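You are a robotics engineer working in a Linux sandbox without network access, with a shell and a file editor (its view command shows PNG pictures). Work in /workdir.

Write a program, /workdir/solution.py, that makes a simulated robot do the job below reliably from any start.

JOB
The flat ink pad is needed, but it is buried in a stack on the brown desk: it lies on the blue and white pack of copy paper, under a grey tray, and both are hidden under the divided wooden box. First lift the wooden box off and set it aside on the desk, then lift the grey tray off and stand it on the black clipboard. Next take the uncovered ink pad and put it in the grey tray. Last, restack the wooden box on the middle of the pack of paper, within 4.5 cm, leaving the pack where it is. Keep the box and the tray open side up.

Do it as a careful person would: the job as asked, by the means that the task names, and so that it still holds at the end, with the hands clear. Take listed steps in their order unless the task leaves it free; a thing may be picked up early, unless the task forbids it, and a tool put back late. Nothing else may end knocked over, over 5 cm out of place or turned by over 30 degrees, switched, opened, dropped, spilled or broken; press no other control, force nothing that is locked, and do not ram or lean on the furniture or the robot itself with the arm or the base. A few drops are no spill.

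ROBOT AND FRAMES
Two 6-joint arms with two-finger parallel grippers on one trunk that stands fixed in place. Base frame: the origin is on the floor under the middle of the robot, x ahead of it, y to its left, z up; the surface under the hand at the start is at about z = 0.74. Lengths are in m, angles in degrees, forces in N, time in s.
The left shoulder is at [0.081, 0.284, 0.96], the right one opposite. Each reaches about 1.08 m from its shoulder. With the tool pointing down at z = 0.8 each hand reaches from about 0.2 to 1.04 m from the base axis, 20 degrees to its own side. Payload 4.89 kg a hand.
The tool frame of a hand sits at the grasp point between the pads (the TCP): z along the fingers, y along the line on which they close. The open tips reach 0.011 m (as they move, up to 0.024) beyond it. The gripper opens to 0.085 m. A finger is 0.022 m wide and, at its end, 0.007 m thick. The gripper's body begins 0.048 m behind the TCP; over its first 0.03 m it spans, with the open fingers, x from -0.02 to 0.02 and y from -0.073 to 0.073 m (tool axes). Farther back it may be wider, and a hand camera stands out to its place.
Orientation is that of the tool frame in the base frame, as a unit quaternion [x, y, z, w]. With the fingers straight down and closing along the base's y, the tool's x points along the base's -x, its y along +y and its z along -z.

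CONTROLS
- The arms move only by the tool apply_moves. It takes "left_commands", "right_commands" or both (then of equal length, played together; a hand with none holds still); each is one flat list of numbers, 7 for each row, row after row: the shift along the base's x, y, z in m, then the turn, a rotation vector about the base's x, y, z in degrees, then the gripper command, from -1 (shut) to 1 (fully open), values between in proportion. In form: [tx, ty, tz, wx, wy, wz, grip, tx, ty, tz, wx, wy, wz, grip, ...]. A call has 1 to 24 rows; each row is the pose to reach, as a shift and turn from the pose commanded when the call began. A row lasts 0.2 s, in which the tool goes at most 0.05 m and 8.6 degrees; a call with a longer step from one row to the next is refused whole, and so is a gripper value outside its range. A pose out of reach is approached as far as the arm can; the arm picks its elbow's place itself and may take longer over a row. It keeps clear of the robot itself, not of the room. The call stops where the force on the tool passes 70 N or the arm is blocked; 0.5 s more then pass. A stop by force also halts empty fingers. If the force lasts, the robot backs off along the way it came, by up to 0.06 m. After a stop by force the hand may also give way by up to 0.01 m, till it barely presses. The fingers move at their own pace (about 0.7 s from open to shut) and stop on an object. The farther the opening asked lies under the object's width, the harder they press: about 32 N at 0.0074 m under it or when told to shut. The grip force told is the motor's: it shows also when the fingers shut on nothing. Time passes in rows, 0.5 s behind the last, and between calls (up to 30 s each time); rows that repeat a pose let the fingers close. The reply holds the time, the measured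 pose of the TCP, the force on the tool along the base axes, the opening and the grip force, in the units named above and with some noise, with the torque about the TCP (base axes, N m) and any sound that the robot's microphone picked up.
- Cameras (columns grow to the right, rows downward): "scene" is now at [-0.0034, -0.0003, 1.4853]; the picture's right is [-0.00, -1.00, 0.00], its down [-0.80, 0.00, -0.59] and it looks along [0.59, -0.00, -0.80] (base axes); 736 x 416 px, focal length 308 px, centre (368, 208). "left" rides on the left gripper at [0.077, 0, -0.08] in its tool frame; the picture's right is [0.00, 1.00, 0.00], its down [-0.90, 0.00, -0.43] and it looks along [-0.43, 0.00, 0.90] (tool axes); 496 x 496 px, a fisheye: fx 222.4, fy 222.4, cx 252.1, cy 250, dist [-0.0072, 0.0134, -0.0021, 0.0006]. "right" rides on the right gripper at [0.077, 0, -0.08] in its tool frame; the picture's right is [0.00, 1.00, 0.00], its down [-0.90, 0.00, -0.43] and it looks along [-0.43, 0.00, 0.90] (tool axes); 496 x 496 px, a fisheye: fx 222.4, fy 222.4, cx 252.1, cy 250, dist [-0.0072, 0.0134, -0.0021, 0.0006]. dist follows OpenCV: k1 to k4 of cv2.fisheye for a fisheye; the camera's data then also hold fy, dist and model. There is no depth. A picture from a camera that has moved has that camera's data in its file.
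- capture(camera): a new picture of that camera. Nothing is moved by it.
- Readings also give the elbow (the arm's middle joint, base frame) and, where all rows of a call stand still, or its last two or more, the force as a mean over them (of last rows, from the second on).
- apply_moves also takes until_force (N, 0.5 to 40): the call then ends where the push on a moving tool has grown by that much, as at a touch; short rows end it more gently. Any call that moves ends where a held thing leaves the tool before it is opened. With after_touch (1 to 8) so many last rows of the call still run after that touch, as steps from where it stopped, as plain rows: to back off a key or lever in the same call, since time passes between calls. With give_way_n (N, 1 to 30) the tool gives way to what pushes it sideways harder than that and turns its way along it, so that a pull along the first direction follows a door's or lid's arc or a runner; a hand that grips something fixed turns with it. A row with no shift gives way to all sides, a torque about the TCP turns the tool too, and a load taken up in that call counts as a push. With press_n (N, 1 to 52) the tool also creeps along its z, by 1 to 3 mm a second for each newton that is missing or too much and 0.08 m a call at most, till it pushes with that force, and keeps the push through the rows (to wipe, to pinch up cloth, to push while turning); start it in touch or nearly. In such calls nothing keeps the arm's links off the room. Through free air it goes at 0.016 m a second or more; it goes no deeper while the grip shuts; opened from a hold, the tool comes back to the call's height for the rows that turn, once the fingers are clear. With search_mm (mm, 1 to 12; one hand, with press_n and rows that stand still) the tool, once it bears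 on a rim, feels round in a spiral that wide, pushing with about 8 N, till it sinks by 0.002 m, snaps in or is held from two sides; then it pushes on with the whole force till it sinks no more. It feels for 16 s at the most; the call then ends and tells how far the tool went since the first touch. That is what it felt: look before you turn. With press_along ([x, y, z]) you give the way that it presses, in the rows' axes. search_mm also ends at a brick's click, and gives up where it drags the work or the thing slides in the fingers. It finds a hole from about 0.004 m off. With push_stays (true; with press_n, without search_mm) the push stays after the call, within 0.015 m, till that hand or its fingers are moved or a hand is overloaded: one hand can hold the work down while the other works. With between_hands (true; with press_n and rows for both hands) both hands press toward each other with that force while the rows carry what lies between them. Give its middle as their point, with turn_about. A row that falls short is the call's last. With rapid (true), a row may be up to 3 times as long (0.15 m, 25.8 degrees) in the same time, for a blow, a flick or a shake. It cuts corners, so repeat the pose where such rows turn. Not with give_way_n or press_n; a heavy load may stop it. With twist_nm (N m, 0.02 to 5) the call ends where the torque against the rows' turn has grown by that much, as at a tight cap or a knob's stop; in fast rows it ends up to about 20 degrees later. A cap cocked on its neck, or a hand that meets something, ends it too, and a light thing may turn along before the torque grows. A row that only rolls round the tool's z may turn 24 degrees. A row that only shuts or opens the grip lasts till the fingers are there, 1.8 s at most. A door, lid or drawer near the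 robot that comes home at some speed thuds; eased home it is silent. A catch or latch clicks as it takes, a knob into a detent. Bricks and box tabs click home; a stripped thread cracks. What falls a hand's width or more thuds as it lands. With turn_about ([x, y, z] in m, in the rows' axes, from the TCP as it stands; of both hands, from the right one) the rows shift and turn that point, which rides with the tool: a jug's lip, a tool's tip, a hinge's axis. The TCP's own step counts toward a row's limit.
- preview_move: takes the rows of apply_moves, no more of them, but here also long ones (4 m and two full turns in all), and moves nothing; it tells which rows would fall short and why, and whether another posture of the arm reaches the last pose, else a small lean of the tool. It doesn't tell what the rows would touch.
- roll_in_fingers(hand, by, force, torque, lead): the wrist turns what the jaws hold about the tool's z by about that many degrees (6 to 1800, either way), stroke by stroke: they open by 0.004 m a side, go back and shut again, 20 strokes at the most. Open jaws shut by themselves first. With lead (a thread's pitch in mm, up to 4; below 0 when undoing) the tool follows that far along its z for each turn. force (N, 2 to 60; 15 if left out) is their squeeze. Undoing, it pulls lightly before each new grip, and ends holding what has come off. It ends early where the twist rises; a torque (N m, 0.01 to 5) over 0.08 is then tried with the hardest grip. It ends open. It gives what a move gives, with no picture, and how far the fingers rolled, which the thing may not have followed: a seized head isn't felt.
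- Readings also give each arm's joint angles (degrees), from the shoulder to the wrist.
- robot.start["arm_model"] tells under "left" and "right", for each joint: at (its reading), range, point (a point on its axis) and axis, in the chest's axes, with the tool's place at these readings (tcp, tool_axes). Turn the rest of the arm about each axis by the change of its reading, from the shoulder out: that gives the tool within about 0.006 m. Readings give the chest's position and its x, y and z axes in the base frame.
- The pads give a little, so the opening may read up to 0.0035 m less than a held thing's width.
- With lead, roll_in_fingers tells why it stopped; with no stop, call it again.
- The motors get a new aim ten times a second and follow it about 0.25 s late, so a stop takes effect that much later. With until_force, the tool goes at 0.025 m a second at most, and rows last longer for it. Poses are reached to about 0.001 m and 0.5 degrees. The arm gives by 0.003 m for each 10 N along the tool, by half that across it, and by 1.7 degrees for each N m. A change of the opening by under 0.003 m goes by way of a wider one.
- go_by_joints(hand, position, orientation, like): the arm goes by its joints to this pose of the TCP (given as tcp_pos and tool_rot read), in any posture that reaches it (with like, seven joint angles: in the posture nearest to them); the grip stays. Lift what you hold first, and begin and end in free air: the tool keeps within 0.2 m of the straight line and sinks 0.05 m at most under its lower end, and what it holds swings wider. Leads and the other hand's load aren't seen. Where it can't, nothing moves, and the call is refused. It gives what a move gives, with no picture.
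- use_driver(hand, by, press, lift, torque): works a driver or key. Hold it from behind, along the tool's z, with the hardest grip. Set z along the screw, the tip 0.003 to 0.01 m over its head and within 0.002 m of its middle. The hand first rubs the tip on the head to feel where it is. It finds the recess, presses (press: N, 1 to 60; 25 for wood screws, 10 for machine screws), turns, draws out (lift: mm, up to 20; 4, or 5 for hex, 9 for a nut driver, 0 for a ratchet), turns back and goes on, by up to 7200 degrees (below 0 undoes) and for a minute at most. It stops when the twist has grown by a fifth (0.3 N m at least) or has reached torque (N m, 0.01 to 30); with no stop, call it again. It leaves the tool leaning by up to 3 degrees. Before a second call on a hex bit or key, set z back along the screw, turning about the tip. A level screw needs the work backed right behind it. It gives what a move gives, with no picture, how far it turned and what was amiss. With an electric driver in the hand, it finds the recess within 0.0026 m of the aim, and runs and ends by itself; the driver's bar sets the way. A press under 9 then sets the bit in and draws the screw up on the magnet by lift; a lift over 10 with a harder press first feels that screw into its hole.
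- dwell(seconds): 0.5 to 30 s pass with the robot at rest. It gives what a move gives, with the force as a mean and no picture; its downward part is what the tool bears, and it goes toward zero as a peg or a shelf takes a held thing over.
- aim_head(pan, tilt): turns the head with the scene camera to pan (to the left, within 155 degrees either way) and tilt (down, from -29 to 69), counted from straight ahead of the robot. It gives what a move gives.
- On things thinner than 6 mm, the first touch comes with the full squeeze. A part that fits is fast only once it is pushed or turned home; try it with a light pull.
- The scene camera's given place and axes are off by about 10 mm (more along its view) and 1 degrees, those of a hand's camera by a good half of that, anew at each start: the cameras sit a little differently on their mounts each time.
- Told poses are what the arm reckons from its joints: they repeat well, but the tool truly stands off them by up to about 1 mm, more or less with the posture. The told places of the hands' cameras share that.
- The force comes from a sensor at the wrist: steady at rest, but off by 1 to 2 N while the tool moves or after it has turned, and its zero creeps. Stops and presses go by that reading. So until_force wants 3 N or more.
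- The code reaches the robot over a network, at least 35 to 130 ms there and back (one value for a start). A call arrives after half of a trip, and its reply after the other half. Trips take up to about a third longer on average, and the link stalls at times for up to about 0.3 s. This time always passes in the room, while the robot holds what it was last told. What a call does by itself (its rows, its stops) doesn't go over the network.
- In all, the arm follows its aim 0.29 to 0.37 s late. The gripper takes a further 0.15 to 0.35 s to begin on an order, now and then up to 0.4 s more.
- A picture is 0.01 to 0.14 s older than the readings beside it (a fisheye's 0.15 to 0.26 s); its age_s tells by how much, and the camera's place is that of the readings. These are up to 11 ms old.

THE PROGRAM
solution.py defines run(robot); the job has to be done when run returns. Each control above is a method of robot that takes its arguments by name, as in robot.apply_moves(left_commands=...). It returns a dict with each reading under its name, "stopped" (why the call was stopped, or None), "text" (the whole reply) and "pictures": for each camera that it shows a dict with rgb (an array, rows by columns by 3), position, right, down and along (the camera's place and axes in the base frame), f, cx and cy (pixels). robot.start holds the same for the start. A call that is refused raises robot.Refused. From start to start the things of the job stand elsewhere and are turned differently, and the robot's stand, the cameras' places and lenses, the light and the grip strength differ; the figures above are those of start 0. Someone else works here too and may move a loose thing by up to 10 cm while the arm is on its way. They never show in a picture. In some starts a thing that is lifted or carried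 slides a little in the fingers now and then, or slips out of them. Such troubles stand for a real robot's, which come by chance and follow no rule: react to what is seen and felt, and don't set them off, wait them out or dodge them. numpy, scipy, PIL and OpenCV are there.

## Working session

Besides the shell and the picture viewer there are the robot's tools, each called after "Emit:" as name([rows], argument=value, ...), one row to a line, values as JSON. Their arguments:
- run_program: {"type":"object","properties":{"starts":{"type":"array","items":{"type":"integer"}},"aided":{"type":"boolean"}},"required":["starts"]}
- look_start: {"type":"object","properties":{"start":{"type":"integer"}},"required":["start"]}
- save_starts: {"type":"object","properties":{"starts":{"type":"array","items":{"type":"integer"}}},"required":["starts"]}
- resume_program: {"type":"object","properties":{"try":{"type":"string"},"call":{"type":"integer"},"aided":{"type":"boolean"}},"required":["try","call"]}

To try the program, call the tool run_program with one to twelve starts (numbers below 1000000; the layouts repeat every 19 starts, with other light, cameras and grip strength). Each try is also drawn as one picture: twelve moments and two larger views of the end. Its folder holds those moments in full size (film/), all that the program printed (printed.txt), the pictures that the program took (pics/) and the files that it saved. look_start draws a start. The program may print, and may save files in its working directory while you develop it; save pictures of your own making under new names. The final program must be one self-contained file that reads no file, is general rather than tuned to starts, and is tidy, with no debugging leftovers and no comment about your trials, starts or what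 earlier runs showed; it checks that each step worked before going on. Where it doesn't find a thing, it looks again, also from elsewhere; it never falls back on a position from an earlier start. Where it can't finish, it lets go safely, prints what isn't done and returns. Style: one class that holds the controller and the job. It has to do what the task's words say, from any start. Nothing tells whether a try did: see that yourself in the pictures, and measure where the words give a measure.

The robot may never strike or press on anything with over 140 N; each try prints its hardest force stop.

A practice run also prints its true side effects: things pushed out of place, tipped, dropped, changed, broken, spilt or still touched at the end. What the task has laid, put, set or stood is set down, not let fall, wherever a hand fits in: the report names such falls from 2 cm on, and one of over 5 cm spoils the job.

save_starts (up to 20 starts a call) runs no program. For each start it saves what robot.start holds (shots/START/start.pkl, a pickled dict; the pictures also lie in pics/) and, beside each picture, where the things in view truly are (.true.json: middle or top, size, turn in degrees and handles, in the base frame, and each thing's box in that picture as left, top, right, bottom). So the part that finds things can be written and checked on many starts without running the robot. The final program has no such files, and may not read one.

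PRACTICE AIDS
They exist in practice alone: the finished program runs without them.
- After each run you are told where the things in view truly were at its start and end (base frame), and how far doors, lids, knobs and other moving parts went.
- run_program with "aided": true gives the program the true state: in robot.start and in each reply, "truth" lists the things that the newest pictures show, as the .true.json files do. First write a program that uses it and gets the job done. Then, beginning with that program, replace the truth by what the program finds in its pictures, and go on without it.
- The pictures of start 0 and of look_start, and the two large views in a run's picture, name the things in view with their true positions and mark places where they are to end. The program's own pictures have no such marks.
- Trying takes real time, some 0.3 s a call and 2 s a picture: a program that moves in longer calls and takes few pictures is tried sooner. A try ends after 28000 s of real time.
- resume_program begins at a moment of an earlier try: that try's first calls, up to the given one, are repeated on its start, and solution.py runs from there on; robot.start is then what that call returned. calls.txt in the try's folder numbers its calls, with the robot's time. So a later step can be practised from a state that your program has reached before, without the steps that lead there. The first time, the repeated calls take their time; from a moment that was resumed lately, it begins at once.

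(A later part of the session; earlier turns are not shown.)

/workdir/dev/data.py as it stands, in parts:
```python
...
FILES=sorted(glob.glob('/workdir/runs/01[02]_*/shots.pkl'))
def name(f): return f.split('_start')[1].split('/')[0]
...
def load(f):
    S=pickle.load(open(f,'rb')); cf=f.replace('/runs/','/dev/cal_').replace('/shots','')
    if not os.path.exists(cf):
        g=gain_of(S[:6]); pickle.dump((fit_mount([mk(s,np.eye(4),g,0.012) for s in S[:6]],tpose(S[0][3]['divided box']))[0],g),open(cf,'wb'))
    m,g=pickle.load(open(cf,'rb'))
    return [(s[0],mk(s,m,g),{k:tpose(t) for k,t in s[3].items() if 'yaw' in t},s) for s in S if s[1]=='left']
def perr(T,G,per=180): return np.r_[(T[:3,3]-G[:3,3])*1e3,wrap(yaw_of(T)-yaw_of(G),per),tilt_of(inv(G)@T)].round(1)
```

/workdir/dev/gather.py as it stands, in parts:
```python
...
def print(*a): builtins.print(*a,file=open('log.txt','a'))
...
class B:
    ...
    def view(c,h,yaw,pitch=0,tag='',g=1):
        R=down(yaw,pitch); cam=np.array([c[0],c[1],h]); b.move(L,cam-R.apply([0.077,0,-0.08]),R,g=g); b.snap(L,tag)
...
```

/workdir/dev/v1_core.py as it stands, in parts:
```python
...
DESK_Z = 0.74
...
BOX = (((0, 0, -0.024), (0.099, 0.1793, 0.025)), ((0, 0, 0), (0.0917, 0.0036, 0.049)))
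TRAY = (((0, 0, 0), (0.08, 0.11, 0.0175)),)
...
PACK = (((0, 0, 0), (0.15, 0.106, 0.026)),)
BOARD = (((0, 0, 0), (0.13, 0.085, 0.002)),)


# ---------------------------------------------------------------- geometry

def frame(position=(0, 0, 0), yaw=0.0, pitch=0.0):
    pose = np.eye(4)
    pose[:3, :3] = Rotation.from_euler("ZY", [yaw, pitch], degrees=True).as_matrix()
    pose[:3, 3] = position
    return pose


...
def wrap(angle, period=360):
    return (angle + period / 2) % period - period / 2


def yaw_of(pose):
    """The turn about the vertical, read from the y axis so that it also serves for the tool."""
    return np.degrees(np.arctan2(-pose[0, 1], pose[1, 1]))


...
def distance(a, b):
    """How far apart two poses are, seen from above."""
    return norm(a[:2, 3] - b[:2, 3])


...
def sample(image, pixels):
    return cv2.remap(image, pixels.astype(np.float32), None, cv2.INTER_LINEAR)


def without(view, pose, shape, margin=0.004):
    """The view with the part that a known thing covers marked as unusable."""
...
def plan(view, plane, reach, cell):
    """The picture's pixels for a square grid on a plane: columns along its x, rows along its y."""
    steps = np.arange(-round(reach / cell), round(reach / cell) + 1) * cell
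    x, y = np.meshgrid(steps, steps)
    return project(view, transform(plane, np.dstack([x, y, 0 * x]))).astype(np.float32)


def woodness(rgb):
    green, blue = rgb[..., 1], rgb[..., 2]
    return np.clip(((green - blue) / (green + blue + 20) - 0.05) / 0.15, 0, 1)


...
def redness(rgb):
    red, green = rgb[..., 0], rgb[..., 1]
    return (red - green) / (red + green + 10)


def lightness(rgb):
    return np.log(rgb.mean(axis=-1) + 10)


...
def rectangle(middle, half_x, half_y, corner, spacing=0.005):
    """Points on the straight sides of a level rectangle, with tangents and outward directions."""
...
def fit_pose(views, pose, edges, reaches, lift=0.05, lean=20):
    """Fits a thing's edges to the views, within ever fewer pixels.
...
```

View /workdir/v/t.png

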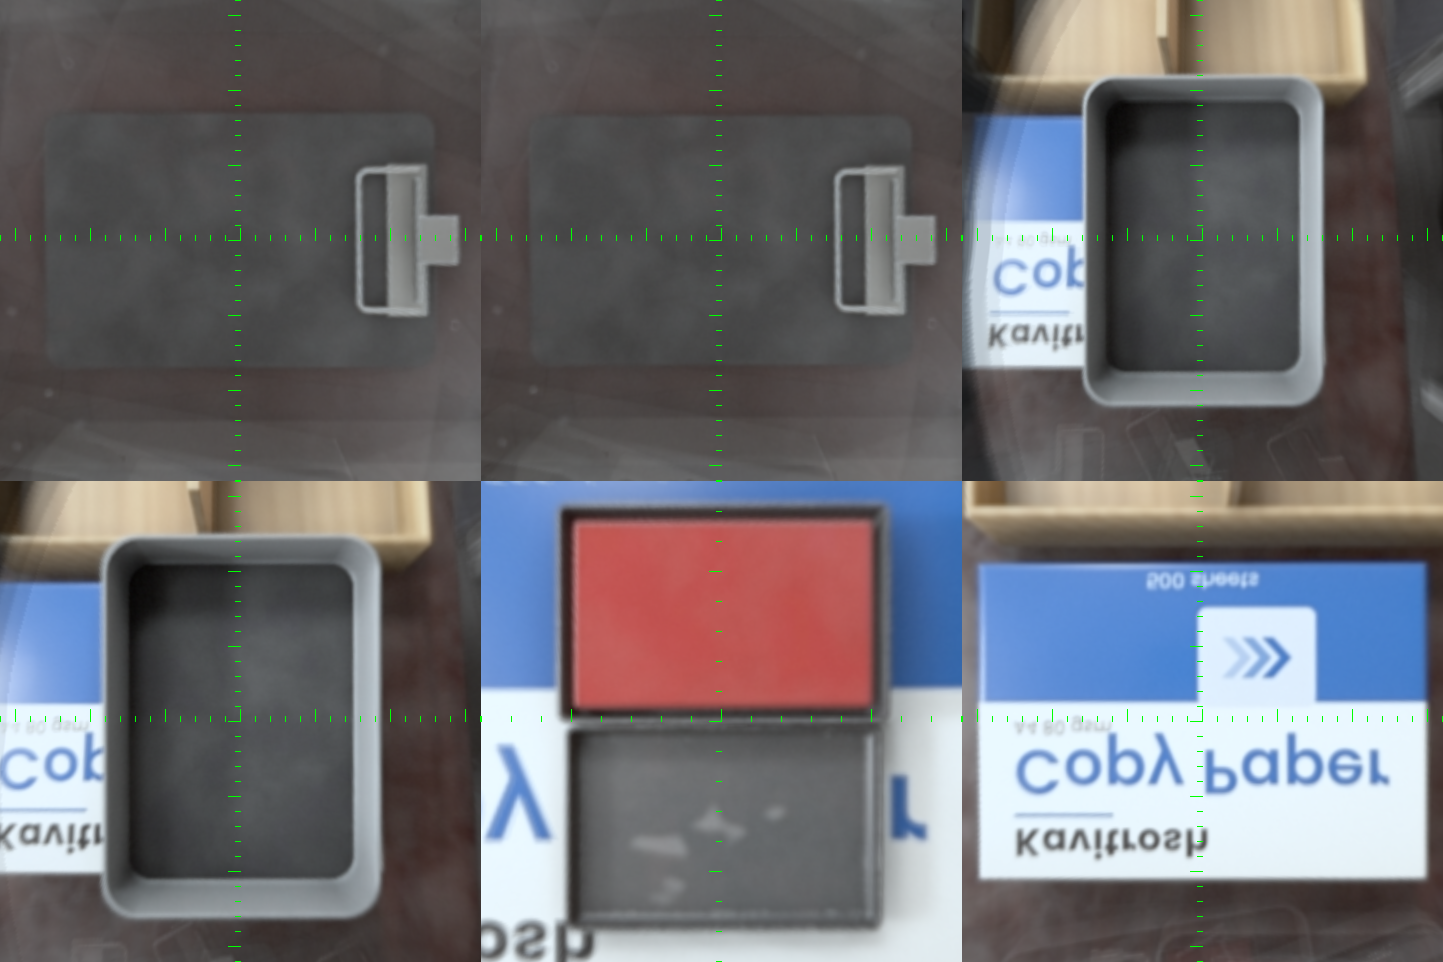

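```bash
cd /workdir; cat > dev/v2_find.py <<'EOF'


# ---------------------------------------------------------------- finding things

def beyond(x, y, half_x, half_y):
    """How far points lie outside a rectangle about the origin; negative inside."""
    return np.maximum(abs(x) - half_x, abs(y) - half_y)


def band(depth, inner, outer):
    """Weights that average over the cells between two depths."""
    cells = (depth >= inner) & (depth < outer)
    return cells / np.count_nonzero(cells)


def contrast(image, size, level):
    """Near 1 where the image is above its surroundings by level, near -1 where it is below."""
    return np.tanh((cv2.GaussianBlur(image, None, size / 4) - cv2.GaussianBlur(image, None, size)) / level)


def match_pattern(view, z, layers, pattern, yaws, count=1):
    """The level poses at height z where a pattern of weights best matches the picture's layers."""
    reach, cell = 0.48, 0.003
    plane = frame([*view.camera[:2, 3], z])
    pixels = plan(view, plane, reach, cell)
    usable = cv2.erode(sample(view.usable, pixels), np.ones((5, 5)))
    images = [np.float32(layer * usable) for layer in layers(sample(view.rgb, pixels))]
    x, y = np.meshgrid(*[np.arange(-66, 67) * cell] * 2)
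    found = []
    for yaw in yaws:
        cos, sin = np.cos(np.radians(yaw)), np.sin(np.radians(yaw))
        weights = pattern(x * cos + y * sin, y * cos - x * sin)
        score = sum(cv2.filter2D(image, -1, np.float32(weight), borderType=cv2.BORDER_CONSTANT)
                    for image, weight in zip(images, weights))
        _, best, _, place = cv2.minMaxLoc(score)
        found.append((best, plane @ frame([*(np.array(place) * cell - reach), 0], yaw)))
    chosen = []
    for score, pose in sorted(found, key=lambda item: -item[0]):
        if all(distance(pose, other) > 0.015 or abs(wrap(yaw_of(pose) - yaw_of(other))) > 15 for other, _ in chosen):
            chosen.append((pose, score))
    return chosen[:count]


def largest_patch(view, mask, plane, reach, cell):
    """The middle and the direction of the length (y) of a mask's largest patch on a plane, and its area."""
    image = sample(np.uint8(mask) * view.usable, plan(view, plane, reach, cell))
    image = cv2.morphologyEx(image, cv2.MORPH_OPEN, np.ones((3, 3)))
    contours, _ = cv2.findContours(image, cv2.RETR_EXTERNAL, cv2.CHAIN_APPROX_SIMPLE)
    if not contours:
        return None, 0
    contour = max(contours, key=cv2.contourArea)
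    middle, (width, height), angle = cv2.minAreaRect(contour)
    place = frame([*(np.array(middle) * cell - reach), 0], angle + 90 * (width > height))
    return plane @ place, cv2.contourArea(contour) * cell ** 2


def best_fit(fits, least):
    pose, share = max(fits, key=lambda fit: fit[1], default=(None, 0))
    best_fit.last = sorted([round(f[1], 2) for f in fits])[::-1]  # DEV
    return pose if share >= least else None


def wood_patch(view, z):
    mask = woodness(cv2.blur(view.rgb, (3, 3))) > 0.5
    pose, area = largest_patch(view, mask, frame([0.6, 0, z]), 1.0, 0.005)
    return pose if area > 0.02 else None


def find_box(view):
    guesses = [wood_patch(view, DESK_Z + height) for height in (0.05, 0.1, 0.15)]
    return best_fit([fit_pose([view], guess, box_edges, (30, 20, 10, 5, 2.5, 2.5))
                     for guess in guesses if guess is not None], 0.75)


def tray_edges(view, pose, reach):
    rim = rectangle((0, 0, 0.0165), 0.0798, 0.1098, 0.02)
    floor = rectangle((0, 0, TRAY_FLOOR), 0.075, 0.105, 0.02)
    eye = (inv(pose) @ view.camera)[:3, 3]
    floor = floor[:, ((floor[0] - eye) * floor[2]).sum(axis=1) > 0.01]
    return [(rim, np.log(view.rgb + 10), 0.25), (floor, -lightness(view.rgb), 0.1)]


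def find_tray(view):
    def layers(rgb):
        light = lightness(rgb)
        grey = np.ptp(rgb, axis=2) < 0.2 * rgb.mean(axis=2) + 3
        return contrast(light, 4, 0.05), grey - abs(contrast(light, 3, 0.08))

    def pattern(x, y):
        depth = beyond(x, y, 0.08, 0.11)
        return band(depth, -0.008, 0) - band(depth, -0.027, -0.015), band(depth, -1, -0.03) / 2

    guesses = [pose @ frame([0, 0, -0.0175]) for height in (0.038, 0.07, 0.102)
               for pose, _ in match_pattern(view, DESK_Z + height, layers, pattern, range(0, 180, 6), 2)]
    return best_fit([fit_pose([view], guess, tray_edges, (14, 8, 4, 2.5, 2.5)) for guess in guesses], 0.7)


def board_edges(view, pose, reach):
    board = rectangle((0, 0, 0.001), 0.13, 0.085, 0.015)
    clip = rectangle((0.1, 0, 0.0045), 0.0228, 0.0492, 0.006, 0.002)
    clip = clip[:, clip[2, :, 0] <= 0]
    return [(board, -redness(cv2.GaussianBlur(view.rgb, None, 1.0)), 0.015), (clip, lightness(view.rgb), 0.1)]


def find_board(view):
    """The clipboard, with x towards its clip."""
    def layers(rgb):
        detail = contrast(lightness(rgb), 2.5, 0.08)
        return detail, abs(detail), contrast(np.clip(redness(rgb), -0.02, 0.12), 5, 0.01)

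    def pattern(x, y):
        depth = beyond(x, y, 0.13, 0.085)
        clip = np.minimum(beyond(x - 0.1, y, 0.0235, 0.05), beyond(x - 0.125, y, 0.018, 0.016))
        return (band(clip, -0.004, 0) - band(clip, 0.002, 0.008),
                band(clip, -1, 0.004) / 2 - band(beyond(x + 0.028, y, 0.09, 0.073), -1, 0),
                (band(depth, 0.002, 0.012) - band(depth, -0.012, -0.002)) * 0.7)

    guesses = match_pattern(view, DESK_Z + 0.004, layers, pattern, range(0, 360, 4), 3)
    fits = [(fit_pose([view], pose @ frame([0, 0, -0.002]), board_edges, (5, 3, 2.5), 0.001, 0.2), score)
            for pose, score in guesses]
    return best_fit([(pose, share + score) for (pose, share), score in fits], 1.5)


def pack_edges(view, pose, reach):
    return [(rectangle((0, 0, 0.025), 0.149, 0.105, 0.01), view.rgb[..., 2] / 255, 0.08)]


def find_pack(view):
    def layers(rgb):
        blue = rgb[..., 2]
        printed = np.clip((blue - rgb[..., 0]) / (blue + 10) * 6 - 1.5, 0, 1)
        white = np.clip(blue / np.percentile(blue, 99) * 4 - 2, 0, 1)
        return 2 * np.maximum(printed, white) - 1, printed

    def pattern(x, y):
        depth = beyond(x, y, 0.15, 0.106)
        inside = band(depth, -1, 0)
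        return inside - band(depth, 0, 0.012) / 2, -inside * np.sign(y + 0.012)

    (pose, score), = match_pattern(view, DESK_Z + 0.052, layers, pattern, range(0, 360, 4))
    pose, share = fit_pose([view], pose @ frame([0, 0, -0.026]), pack_edges, (6, 3, 2.5), 0.001, 0.2)
    best_fit.last = round(score, 2), round(share, 2)  # DEV
    return pose if score > 0.4 else None


def felt(rgb):
    return (rgb[..., 0] - rgb[..., 1] - 2 * abs(rgb[..., 1] - rgb[..., 2])) / (rgb[..., 0] + 60)


def pad_edges(view, pose, reach):
    red = np.maximum(view.rgb[..., 0] - view.rgb[..., 1], 0) / 100
    edges = [(rectangle(FELT, 0.05, 0.0315, 0.004, 0.002), red, 0.1)]
    if reach < 5:
        lid = rectangle((0, 0.037, -0.001), 0.0545, 0.0345, 0.006, 0.004)
        edges.append((lid[:, lid[2, :, 1] >= 0], np.log(view.rgb + 10), 0.12))
    return edges


def find_pad(view, before=None):
    """The open ink pad, with y towards its lid; in doubt, turned as it was before."""
    mask = felt(cv2.blur(view.rgb, (3, 3))) > 0.25
    fits = []
    for height in (0.025, 0.066):
        patch, area = largest_patch(view, mask, frame([*view.camera[:2, 3], DESK_Z + height]), 0.45, 0.002)
        for turn in (0, 180) if area > 0.001 else ():
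            guess = patch @ frame(yaw=90 + turn) @ inv(frame(FELT))
            pose, share = fit_pose([view], guess, pad_edges, (20, 10, 5, 3, 2.5))
            lid = sample(view.rgb, plan(view, pose @ frame([0, 0.037, -0.004]), 0.024, 0.002))
            ink = sample(view.rgb, plan(view, pose @ frame(FELT), 0.024, 0.002))
            dark = (lid.max(axis=2) < 0.9 * ink[..., 0].mean()) & (np.ptp(lid, axis=2) < 0.2 * lid.mean(axis=2) + 3)
            same = 0 if before is None else pose[:3, 1] @ before[:3, 1]
            fits.append((pose, share + 0.3 * (dark.mean() - 1) + 0.1 * same))
    return best_fit(fits, 0.55)
EOF
python3 - <<'EOF'
s=open('/workdir/dev/v1_core.py').read()
s=s.replace("""BOARD = (((0, 0, 0), (0.13, 0.085, 0.002)),)
""","""BOARD = (((0, 0, 0), (0.13, 0.085, 0.002)),)

TRAY_FLOOR = -0.0125          # height of the tray's floor in its own frame
FELT = (0, -0.0355, 0.006)    # middle of the red felt in the frame of the open ink pad
""")
open('/workdir/dev/v1_core.py','w').write(s)
EOF
cat > dev/t_find.py <<'EOF'
from data import *
from multiprocessing import Pool
cv2.setNumThreads(1)
what=sys.argv[1]
CFG={'box':('divided box',find_box,('survey','cal','boxdown','end'),180),'tray':('ball tray',find_tray,('tray','traydown','paddown','trayslip'),180),
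'board':('clipboard',find_board,('clip','traydown','tray'),360),'pack':('ream of paper',find_pack,('cal','survey','tray','ream'),180),'pad':('ink pad',find_pad,('pad','padhover','paddown','padslip','padheld'),360)}
n,fn,tags,per=CFG[what]
def one(f):
    out=[]
    for i,(tag,v,t,s) in enumerate(load(f)):
        if tag not in tags: continue
        if what in('board','pack'):
            v=without(v,t['divided box'],BOX)
            if 'ball tray' in t and tag not in ('cal','survey'): v=without(v,t['ball tray'],TRAY)
        t0=time.time(); T=fn(v); out.append((tag,name(f),i,None if T is None else perr(T,t[n],per),best_fit.last,time.time()-t0))
    return out
with Pool(2) as p: R=sum(p.map(one,FILES),[])
for tag in tags:
    r=[x for x in R if x[0]==tag]
    if not r: continue
    bad=[x for x in r if x[3] is None or abs(x[3]).max()>8]; E=np.array([x[3] for x in r if not(x[3] is None or abs(x[3]).max()>8)])
    if len(E): print(tag,len(r),'mean',E.mean(0).round(1),'sd',E.std(0).round(1),'max',abs(E).max(0),'minscore',min(x[4][0] for x in r if x[3] is not None),'t',round(np.mean([x[5] for x in r]),1))
    for x in bad[:8]: print('   BAD',tag,len(bad),x[1],x[2],x[3],np.array(x[4]))
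EOF
export OMP_NUM_THREADS=1 OPENBLAS_NUM_THREADS=1; for w in box tray board pack pad; do echo == $w; python3 dev/t_find.py $w; done
```

```text
== box
survey 36 mean [ 0.3 -0.7 -0.7  0.1  0.7] sd [1.4 1.2 1.2 0.2 0.4] max [3.3 2.6 3.4 0.6 1.7] minscore 0.9 t 0.4
   BAD survey 3 5 1 None [0.58 0.51 0.34]
   BAD survey 3 24 1 None [0.66 0.51 0.32]
   BAD survey 3 63 1 None [0.48 0.37]
cal 72 mean [ 0.4 -0.1 -0.4 -0.   0.4] sd [1.2 1.  1.5 0.1 0.2] max [2.8 2.3 3.7 0.4 1.1] minscore 0.97 t 0.4
   BAD cal 7 24 2 None [0.54 0.42]
   BAD cal 7 24 3 None [0.56 0.44]
   BAD cal 7 24 5 None [0.4  0.35]
   BAD cal 7 63 2 None []
   BAD cal 7 63 3 None []
   BAD cal 7 63 4 None []
   BAD cal 7 63 5 None [0.59]
boxdown 36 mean [ 0.2 -0.3  0.2 -0.4  0.8] sd [1.  1.1 1.5 0.3 0.4] max [2.7 2.4 3.5 1.  1.9] minscore 0.9 t 0.4
   BAD boxdown 4 24 10 None [0.17]
   BAD boxdown 4 24 26 None []
   BAD boxdown 4 63 10 None []
   BAD boxdown 4 63 26 None []
end 36 mean [-0.1 -0.1  0.6 -0.4  0.8] sd [1.1 0.9 2.  0.3 0.5] max [2.  1.7 4.5 0.9 1.9] minscore 0.92 t 0.4
   BAD end 6 5 27 None [0.68 0.42 0.39]
   BAD end 6 5 28 None [0.55 0.33 0.15]
   BAD end 6 24 27 None [0.35 0.19]
   BAD end 6 24 28 None [0.33]
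   BAD end 6 63 27 None []
   BAD end 6 63 28 None []
== tray
tray 36 mean [ 1.1  0.1  0.2 -0.   3.7] sd [2.  1.2 1.4 0.2 1.2] max [3.9 3.3 3.9 0.4 6.2] minscore 0.76 t 2.7
   BAD tray 6 12 11 [ 4.5 -5.1 12.4 -1.1 10.3] [0.77 0.76 0.64 0.58 0.56 0.47]
   BAD tray 6 7 11 [-5.   6.9  9.8 -1.1 11.5] [0.76 0.75 0.55 0.55 0.5  0.47]
   BAD tray 6 19 11 [ 5.9 -6.3 12.5 -0.6 12.9] [0.82 0.8  0.77 0.62 0.59 0.57]
   BAD tray 6 24 11 [-4.9  6.5 10.6 -0.7 10.5] [0.82 0.81 0.58 0.57 0.54 0.39]
   BAD tray 6 26 11 [-5.3  6.5  9.9 -0.8  9.4] [0.79 0.79 0.77 0.62 0.43 0.38]
   BAD tray 6 63 11 [-4.9  6.6 12.4 -1.4 10.8] [0.79 0.78 0.78 0.65 0.6  0.55]
traydown 18 mean [ 0.2 -0.   1.8 -0.2  1.3] sd [1.6 1.3 1.4 0.3 1. ] max [3.4 2.8 4.3 0.8 3.4] minscore 0.85 t 2.8
paddown 18 mean [ 0.3  0.1  1.9 -0.2  1.3] sd [1.7 1.4 1.4 0.3 1. ] max [3.4 3.1 4.6 0.7 3.2] minscore 0.85 t 2.7
== board
clip 54 mean [-0.1  0.3  0.4 -0.2  0.1] sd [1.3 1.1 0.9 0.4 0.1] max [2.7 3.4 3.  1.  0.2] minscore 2.96 t 2.5
traydown 18 mean [-1.  -0.2  0.2 -0.3  0. ] sd [1.7 0.8 0.3 0.4 0. ] max [5.8 1.4 0.6 0.9 0. ] minscore 1.51 t 2.6
   BAD traydown 7 12 18 None [1.46 1.36 1.23]
   BAD traydown 7 17 18 [  37.  -117.9   -0.1 -179.5    0. ] [1.51 1.4  1.35]
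   BAD traydown 7 5 18 None [1.47 1.42 1.4 ]
   BAD traydown 7 24 18 None [1.48 1.33 1.31]
   BAD traydown 7 27 18 None [1.3  1.3  1.27]
   BAD traydown 7 29 18 [-375.1   27.4   -0.   104.5    0. ] [1.6  1.56 1.5 ]
   BAD traydown 7 34 18 None [1.36 1.3  1.16]
tray 36 mean [ 0.2 -0.2  0.  -0.2  0.1] sd [1.7 1.6 0.6 0.5 0. ] max [3.3 5.1 1.9 1.4 0.1] minscore 1.51 t 2.5
   BAD tray 5 11 11 [  62.7 -248.1    0.3   14.2    0. ] [1.76 1.63 1.51]
   BAD tray 5 11 14 [ 103.1 -251.8    0.4   13.1    0. ] [1.51 1.31 1.27]
   BAD tray 5 17 14 None [1.48 1.36 1.11]
   BAD tray 5 19 14 None [1.17 1.16 1.04]
   BAD tray 5 32 14 None [1.35 1.28 1.19]
== pack
cal 72 mean [-0.2 -0.   0.2 -0.2  0. ] sd [1.6 1.2 0.2 0.2 0. ] max [3.3 2.7 0.5 0.7 0. ] minscore 0.4 t 1.5
   BAD cal 36 11 4 None [0.33 0.52]
   BAD cal 36 11 5 None [0.32 0.52]
   BAD cal 36 12 4 None [0.32 0.49]
   BAD cal 36 12 5 None [0.31 0.5 ]
   BAD cal 36 17 4 None [0.31 0.51]
   BAD cal 36 17 5 None [0.28 0.49]
   BAD cal 36 2 4 None [0.3  0.48]
   BAD cal 36 2 5 None [0.34 0.5 ]
   BAD survey 36 11 0 [-43.6 -42.1  -0.   89.7   0. ] [0.42 0.47]
   BAD survey 36 11 1 [-44.4 -43.1  -0.   89.8   0. ] [0.46 0.46]
   BAD survey 36 12 0 None [0.38 0.46]
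   BAD survey 36 12 1 [-45.7 -41.9  -0.   89.7   0. ] [0.44 0.46]
   BAD survey 36 17 0 None [0.38 0.39]
   BAD survey 36 17 1 [-43.8 -45.3  -0.   89.7   0. ] [0.44 0.46]
   BAD survey 36 2 0 [-44.2 -43.2  -0.  -89.6   0. ] [0.41 0.47]
   BAD survey 36 2 1 [-45.1 -43.7  -0.   89.9   0. ] [0.45 0.46]
   BAD tray 36 11 11 [-45.2 -10.   -0.   89.9   0. ] [0.61 0.38]
   BAD tray 36 11 14 None [0.39 0.19]
   BAD tray 36 12 11 [-45.8 -12.4   0.  -89.9   0. ] [0.61 0.39]
   BAD tray 36 12 14 None [0.34 0.1 ]
   BAD tray 36 17 11 [-42.3 -13.5  -0.  -89.8   0. ] [0.59 0.38]
   BAD tray 36 17 14 None [0.33 0.  ]
   BAD tray 36 2 11 [-44.2 -12.7  -0.  -90.    0. ] [0.6  0.38]
   BAD tray 36 2 14 None [0.36 0.16]
ream 18 mean [-0.1 -0.6  1.5 -0.1  0. ] sd [0.8 0.9 1.2 0.1 0. ] max [1.7 2.2 4.1 0.5 0.1] minscore 1.44 t 1.5
== pad
pad 39 mean [-0.1 -0.3  1.  -0.3  2.9] sd [1.  1.2 1.5 0.1 0.7] max [2.7 4.2 5.3 0.7 4.5] minscore 0.92 t 0.4
padhover 21 mean [ 0.7 -0.2 -1.4 -0.3  1.7] sd [1.5 0.9 2.1 0.2 1.2] max [3.1 2.4 4.6 0.7 3. ] minscore 0.67 t 0.3
   BAD padhover 1 2 27 [-2.3 17.4 -2.8 -0.1  0.1] [0.67 0.57 0.12 0.02]
paddown 18 mean [-0.1 -0.2  1.9 -0.2  4.2] sd [0.8 1.  2.3 0.3 1. ] max [1.8 2.3 5.4 0.8 5.5] minscore 0.93 t 0.4
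padslip 6 mean [-0.2 -1.5  4.7 -0.1  3.4] sd [1.7 2.4 1.3 0.2 1.1] max [2.8 5.8 6.7 0.4 4.1] minscore 0.92 t 0.4
   BAD padslip 1 12 29 [-1.3  0.4  8.8  0.3  3.9] [0.99 0.99 0.47 0.46]
padheld 41 mean [-0.7  0.2  0.9 -0.2  4.5] sd [0.6 0.5 1.6 0.8 1.7] max [1.5 0.8 2.8 1.3 6.7] minscore 0.6 t 0.3
   BAD padheld 38 11 22 None [0.41 0.41 0.24 0.24]
   BAD padheld 38 11 23 [ 24.7 -42.8 -59.8  90.3   2.3] [0.68 0.65 0.41 0.41]
   BAD padheld 38 12 22 None [0.39 0.39 0.39 0.39]
   BAD padheld 38 12 23 None []
   BAD padheld 38 12 33 None [0.42 0.42 0.39 0.39]
   BAD padheld 38 12 34 [-51.3   8.9 -53.8  89.    4.7] [0.63 0.58 0.39 0.39]
   BAD padheld 38 17 22 None [0.39 0.39 0.37 0.35]
   BAD padheld 38 17 23 [-37.3 -37.8 -53.6  90.3   0.9] [0.6  0.59 0.39 0.39]
```

```bash
cd /workdir && ls . dev runs && cat dev/v1_core.py
```

```text
.:
dev
pics
runs
shots
solution.py
start0
v

dev:
base.py
cal_010_start11.pkl
cal_010_start12.pkl
cal_010_start17.pkl
cal_010_start2.pkl
cal_010_start5.pkl
cal_010_start7.pkl
cal_012_start19.pkl
cal_012_start22.pkl
cal_012_start23.pkl
cal_012_start24.pkl
cal_012_start26.pkl
cal_012_start27.pkl
cal_012_start28.pkl
cal_012_start29.pkl
cal_012_start32.pkl
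cal_012_start34.pkl
cal_012_start37.pkl
cal_012_start63.pkl
data.py
fitbox.py
gather.py
mean.pkl
sheet.py
t_cal.py
t_find.py
t_shape.py
v1_core.py
v2_find.py

runs:
002_start5
003_start0
004_start0
005_start0
006_start0
007_start0
008_start0
009_start0
010_start11
010_start12
010_start17
010_start2
010_start5
010_start7
012_start19
012_start22
012_start23
012_start24
012_start26
012_start27
012_start28
012_start29
012_start32
012_start34
012_start37
012_start63
"""Digs the ink pad out of its stack and restacks the wooden box.

The box is set aside on the desk, the tray is stood on the clipboard, the pad is put in the tray
and the box goes onto the middle of the pack of paper. One arm does all of it. Things are found
by fitting their known shapes to the pictures of that arm's hand camera.

Poses are 4 x 4 matrices in the base frame, with a thing's origin in its middle. Lengths are in
metres and angles in degrees.
"""
import itertools
import time
from types import SimpleNamespace

import cv2
import numpy as np
from numpy.linalg import inv, norm
from scipy import ndimage
from scipy.optimize import least_squares
from scipy.spatial.transform import Rotation

DESK_Z = 0.74

# Solid shapes, as blocks given by (middle, half size).
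BOX = (((0, 0, -0.024), (0.099, 0.1793, 0.025)), ((0, 0, 0), (0.0917, 0.0036, 0.049)))
TRAY = (((0, 0, 0), (0.08, 0.11, 0.0175)),)
PAD = (((0, 0, 0), (0.055, 0.072, 0.008)),)
PACK = (((0, 0, 0), (0.15, 0.106, 0.026)),)
BOARD = (((0, 0, 0), (0.13, 0.085, 0.002)),)

TRAY_FLOOR = -0.0125          # height of the tray's floor in its own frame
FELT = (0, -0.0355, 0.006)    # middle of the red felt in the frame of the open ink pad


# ---------------------------------------------------------------- geometry

def frame(position=(0, 0, 0), yaw=0.0, pitch=0.0):
    pose = np.eye(4)
    pose[:3, :3] = Rotation.from_euler("ZY", [yaw, pitch], degrees=True).as_matrix()
    pose[:3, 3] = position
    return pose


def nudge(change):
    """The pose for a shift followed by a rotation vector in radians."""
    pose = np.eye(4)
    pose[:3, :3] = cv2.Rodrigues(np.asarray(change[3:6], float))[0]
    pose[:3, 3] = change[:3]
    return pose


def transform(pose, points):
    return np.asarray(points) @ pose[:3, :3].T + pose[:3, 3]


def wrap(angle, period=360):
    return (angle + period / 2) % period - period / 2


def yaw_of(pose):
    """The turn about the vertical, read from the y axis so that it also serves for the tool."""
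    return np.degrees(np.arctan2(-pose[0, 1], pose[1, 1]))


def tilt_of(pose):
    return np.degrees(np.arccos(np.clip(pose[2, 2], -1, 1)))


def distance(a, b):
    """How far apart two poses are, seen from above."""
    return norm(a[:2, 3] - b[:2, 3])


def block_points(block, count=2):
    grid = np.array(list(itertools.product(np.linspace(-1, 1, count), repeat=3)))
    return block[0] + grid * block[1]


# ---------------------------------------------------------------- pictures

def make_view(picture, mount, gain):
    """A white-balanced picture with its camera; mount corrects the camera's told place."""
    told = frame(picture["position"])
    told[:3, :3] = np.column_stack([picture["right"], picture["down"], picture["along"]])
    rgb = picture["rgb"].astype(np.float32) * np.float32(gain)
    usable = np.ones(rgb.shape[:2], np.uint8)
    fisheye = picture.get("model") == "fisheye"
    if fisheye:
        rows, columns = np.indices(usable.shape)
        usable[np.hypot(columns - picture["cx"], rows - picture["cy"]) > 0.485 * len(usable)] = 0
    return SimpleNamespace(
        rgb=rgb, usable=usable, camera=told @ mount, dist=picture["dist"] if fisheye else None,
        focal=np.array([picture["f"], picture.get("fy", picture["f"])]),
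        centre=np.array([picture["cx"], picture["cy"]]))


def project(view, points):
    local = (np.asarray(points) - view.camera[:3, 3]) @ view.camera[:3, :3]
    if view.dist is None:
        scale = 1 / np.maximum(local[..., 2], 1e-3)
    else:
        radius = np.hypot(local[..., 0], local[..., 1]) + 1e-9
        angle = np.arctan2(radius, local[..., 2])
        scale = angle * np.polyval([*view.dist[::-1], 1], angle ** 2) / radius
    return view.centre + view.focal * local[..., :2] * scale[..., None]


def sample(image, pixels):
    return cv2.remap(image, pixels.astype(np.float32), None, cv2.INTER_LINEAR)


def without(view, pose, shape, margin=0.004):
    """The view with the part that a known thing covers marked as unusable."""
    usable = view.usable.copy()
    for middle, half in shape:
        points = transform(pose, block_points((middle, np.add(half, margin)), 5))
        cv2.fillConvexPoly(usable, cv2.convexHull(np.int32(project(view, points).round())), 0)
    return SimpleNamespace(**{**vars(view), "usable": usable})


def plan(view, plane, reach, cell):
    """The picture's pixels for a square grid on a plane: columns along its x, rows along its y."""
    steps = np.arange(-round(reach / cell), round(reach / cell) + 1) * cell
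    x, y = np.meshgrid(steps, steps)
    return project(view, transform(plane, np.dstack([x, y, 0 * x]))).astype(np.float32)


def woodness(rgb):
    green, blue = rgb[..., 1], rgb[..., 2]
    return np.clip(((green - blue) / (green + blue + 20) - 0.05) / 0.15, 0, 1)


def warmth(rgb):
    return np.maximum(rgb[..., 0] - rgb[..., 2], 0) / 80


def redness(rgb):
    red, green = rgb[..., 0], rgb[..., 1]
    return (red - green) / (red + green + 10)


def lightness(rgb):
    return np.log(rgb.mean(axis=-1) + 10)


# ---------------------------------------------------------------- fitting shapes to edges

def silhouette(shape, eye):
    """Points on the outline that a shape has from the eye, with tangents and outward directions."""
    found = []
    for block, axis, side_a, side_b in itertools.product(shape, range(3), (-1, 1), (-1, 1)):
        middle, half = np.array(block)
        corner = np.insert([side_a, side_b], axis, 0)
        if np.count_nonzero((eye - middle) * corner > half) != 1:
            continue
        along = np.eye(3)[axis]
        steps = np.linspace(-1, 1, int(half[axis] / 0.003) + 3)[1:-1, None]
        points = middle + (corner + steps * along) * half
        outward = np.cross(along, points - eye)
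        outward *= np.sign(outward @ (corner * half))[:, None]
        clear = np.ones(len(points), bool)
        for other in shape:
            if other is not block:
                bounds = other[0] + np.outer([-1, 1], np.add(other[1], 0.002))
                hits = (bounds[:, None] - eye) / (points - eye + 1e-12)
                clear &= hits.min(axis=0).max(axis=1) > hits.max(axis=0).min(axis=1)
        found.append(np.stack([points, 0 * points + along, outward])[:, clear])
    return np.concatenate(found, axis=1)


def rectangle(middle, half_x, half_y, corner, spacing=0.005):
    """Points on the straight sides of a level rectangle, with tangents and outward directions."""
    found = []
    for outward in np.array([[1, 0, 0], [-1, 0, 0], [0, 1, 0], [0, -1, 0]]):
        along = abs(outward[[1, 0, 2]])
        length = along @ (half_x, half_y, 0) - corner
        steps = np.linspace(-length, length, int(2 * length / spacing) + 1)[:, None]
        points = middle + outward * (half_x, half_y, 0) + steps * along
        found.append(np.stack([points, 0 * points + along, 0 * points + outward]))
    return np.concatenate(found, axis=1)


def match_edges(view, pose, outline, image, least, reach):
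    """Looks across an outline, within reach pixels, for a step in the image of at least least.

    In a one-channel image the step has to fall outwards; in a colour image it may go either way.
    Returns the outline's points that have one, its pixels and directions, and how many were seen.
    """
    points, along, outward = outline
    pixels = project(view, transform(pose, points))
    across = (project(view, transform(pose, points + 1e-3 * along)) - pixels)[:, ::-1] * (1, -1)
    away = project(view, transform(pose, points + 1e-3 * outward)) - pixels
    across *= (np.sign((across * away).sum(axis=1)) / (norm(across, axis=1) + 1e-9))[:, None]
    offsets = np.arange(-reach - 3, reach + 3.1, 0.25)
    lines = pixels[:, None] + offsets[:, None] * across[:, None]
    step = -10 * ndimage.gaussian_filter1d(sample(image, lines), 4, axis=1, order=1)
    if step.ndim == 3:
        step = norm(step, axis=2)
    usable = ndimage.minimum_filter1d(sample(view.usable, lines), 13, axis=1)
    step = (step * usable * (1 - 0.3 * (offsets / reach) ** 2))[:, 12:-12]
    seen = usable[:, len(offsets) // 2] > 0
    good = seen & (step.max(axis=1) > least)
    targets = pixels + offsets[12:-12][step.argmax(axis=1), None] * across
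    return points[good], targets[good], across[good], np.count_nonzero(seen)


def edge_errors(view, pose, match):
    points, targets, across, _ = match
    return ((project(view, transform(pose, points)) - targets) * across).sum(axis=1)


def fit_pose(views, pose, edges, reaches, lift=0.05, lean=20):
    """Fits a thing's edges to the views, within ever fewer pixels.

    lift and lean say about how far its height and tilt may stray from those of the given pose.
    Returns the pose and the share of the outline that lies on an edge in the pictures.
    """
    change = np.zeros(6)
    slack = np.array([0.1, 0.1, lift, np.radians(lean), np.radians(lean), 1.0])
    for reach in reaches:
        now = pose @ nudge(change)
        outlines = [(view, edge) for view in views for edge in edges(view, now, reach)]
        matches = [(view, match_edges(view, now, *edge, reach)) for view, edge in outlines]

        def errors(x):
            moved = pose @ nudge(x)
            misses = np.concatenate([edge_errors(view, moved, match) for view, match in matches])
            return np.concatenate([soften(misses, reach), 2 * x / slack])

        change = least_squares(errors, change, x_scale=0.01, max_nfev=15).x
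    pose = pose @ nudge(change)
    hits = sum(np.count_nonzero(abs(edge_errors(view, pose, match)) < 1.5) for view, match in matches)
    seen = sum(match[3] for _, match in matches)
    return pose, hits / max(seen, 0.6 * sum(edge[0].shape[1] for _, edge in outlines))


def soften(misses, reach):
    """Shrinks large pixel errors, so that wrongly matched edges count for little."""
    scale = max(0.7, reach / 4)
    return np.sign(misses) * np.sqrt(np.log1p((misses / scale) ** 2))


def box_edges(view, pose, reach):
    outline = silhouette(BOX, (inv(pose) @ view.camera)[:3, 3])
    return [(outline, woodness(view.rgb) if reach > 3 else warmth(view.rgb), 0.12)]


def fit_mount(views, box):
    """Finds how the hand camera sits on its mount from views of the box from different sides.

    Returns the correction of the camera's place and the share of the outlines that agree with it.
    """
    change = np.zeros(12)
    slack = np.array([0.1] * 3 + [1.0] * 3 + [0.008] * 3 + [0.012] * 3)

    def mounted(x):
        return [SimpleNamespace(**{**vars(view), "camera": view.camera @ nudge(x[6:])}) for view in views]

    for reach in (16, 8, 4, 2.5, 2.5):
        now = box @ nudge(change)
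        matches = [match_edges(view, now, *box_edges(view, now, reach)[0], reach) for view in mounted(change)]

        def misses(x):
            pairs = zip(mounted(x), matches)
            return np.concatenate([edge_errors(view, box @ nudge(x), match) for view, match in pairs])

        change = least_squares(lambda x: np.concatenate([soften(misses(x), reach), 2 * x / slack]),
                               change, x_scale=0.01, max_nfev=20).x
    hits = np.count_nonzero(abs(misses(change)) < 1.5)
    return nudge(change[6:]), hits / max(1, sum(match[3] for match in matches))
```

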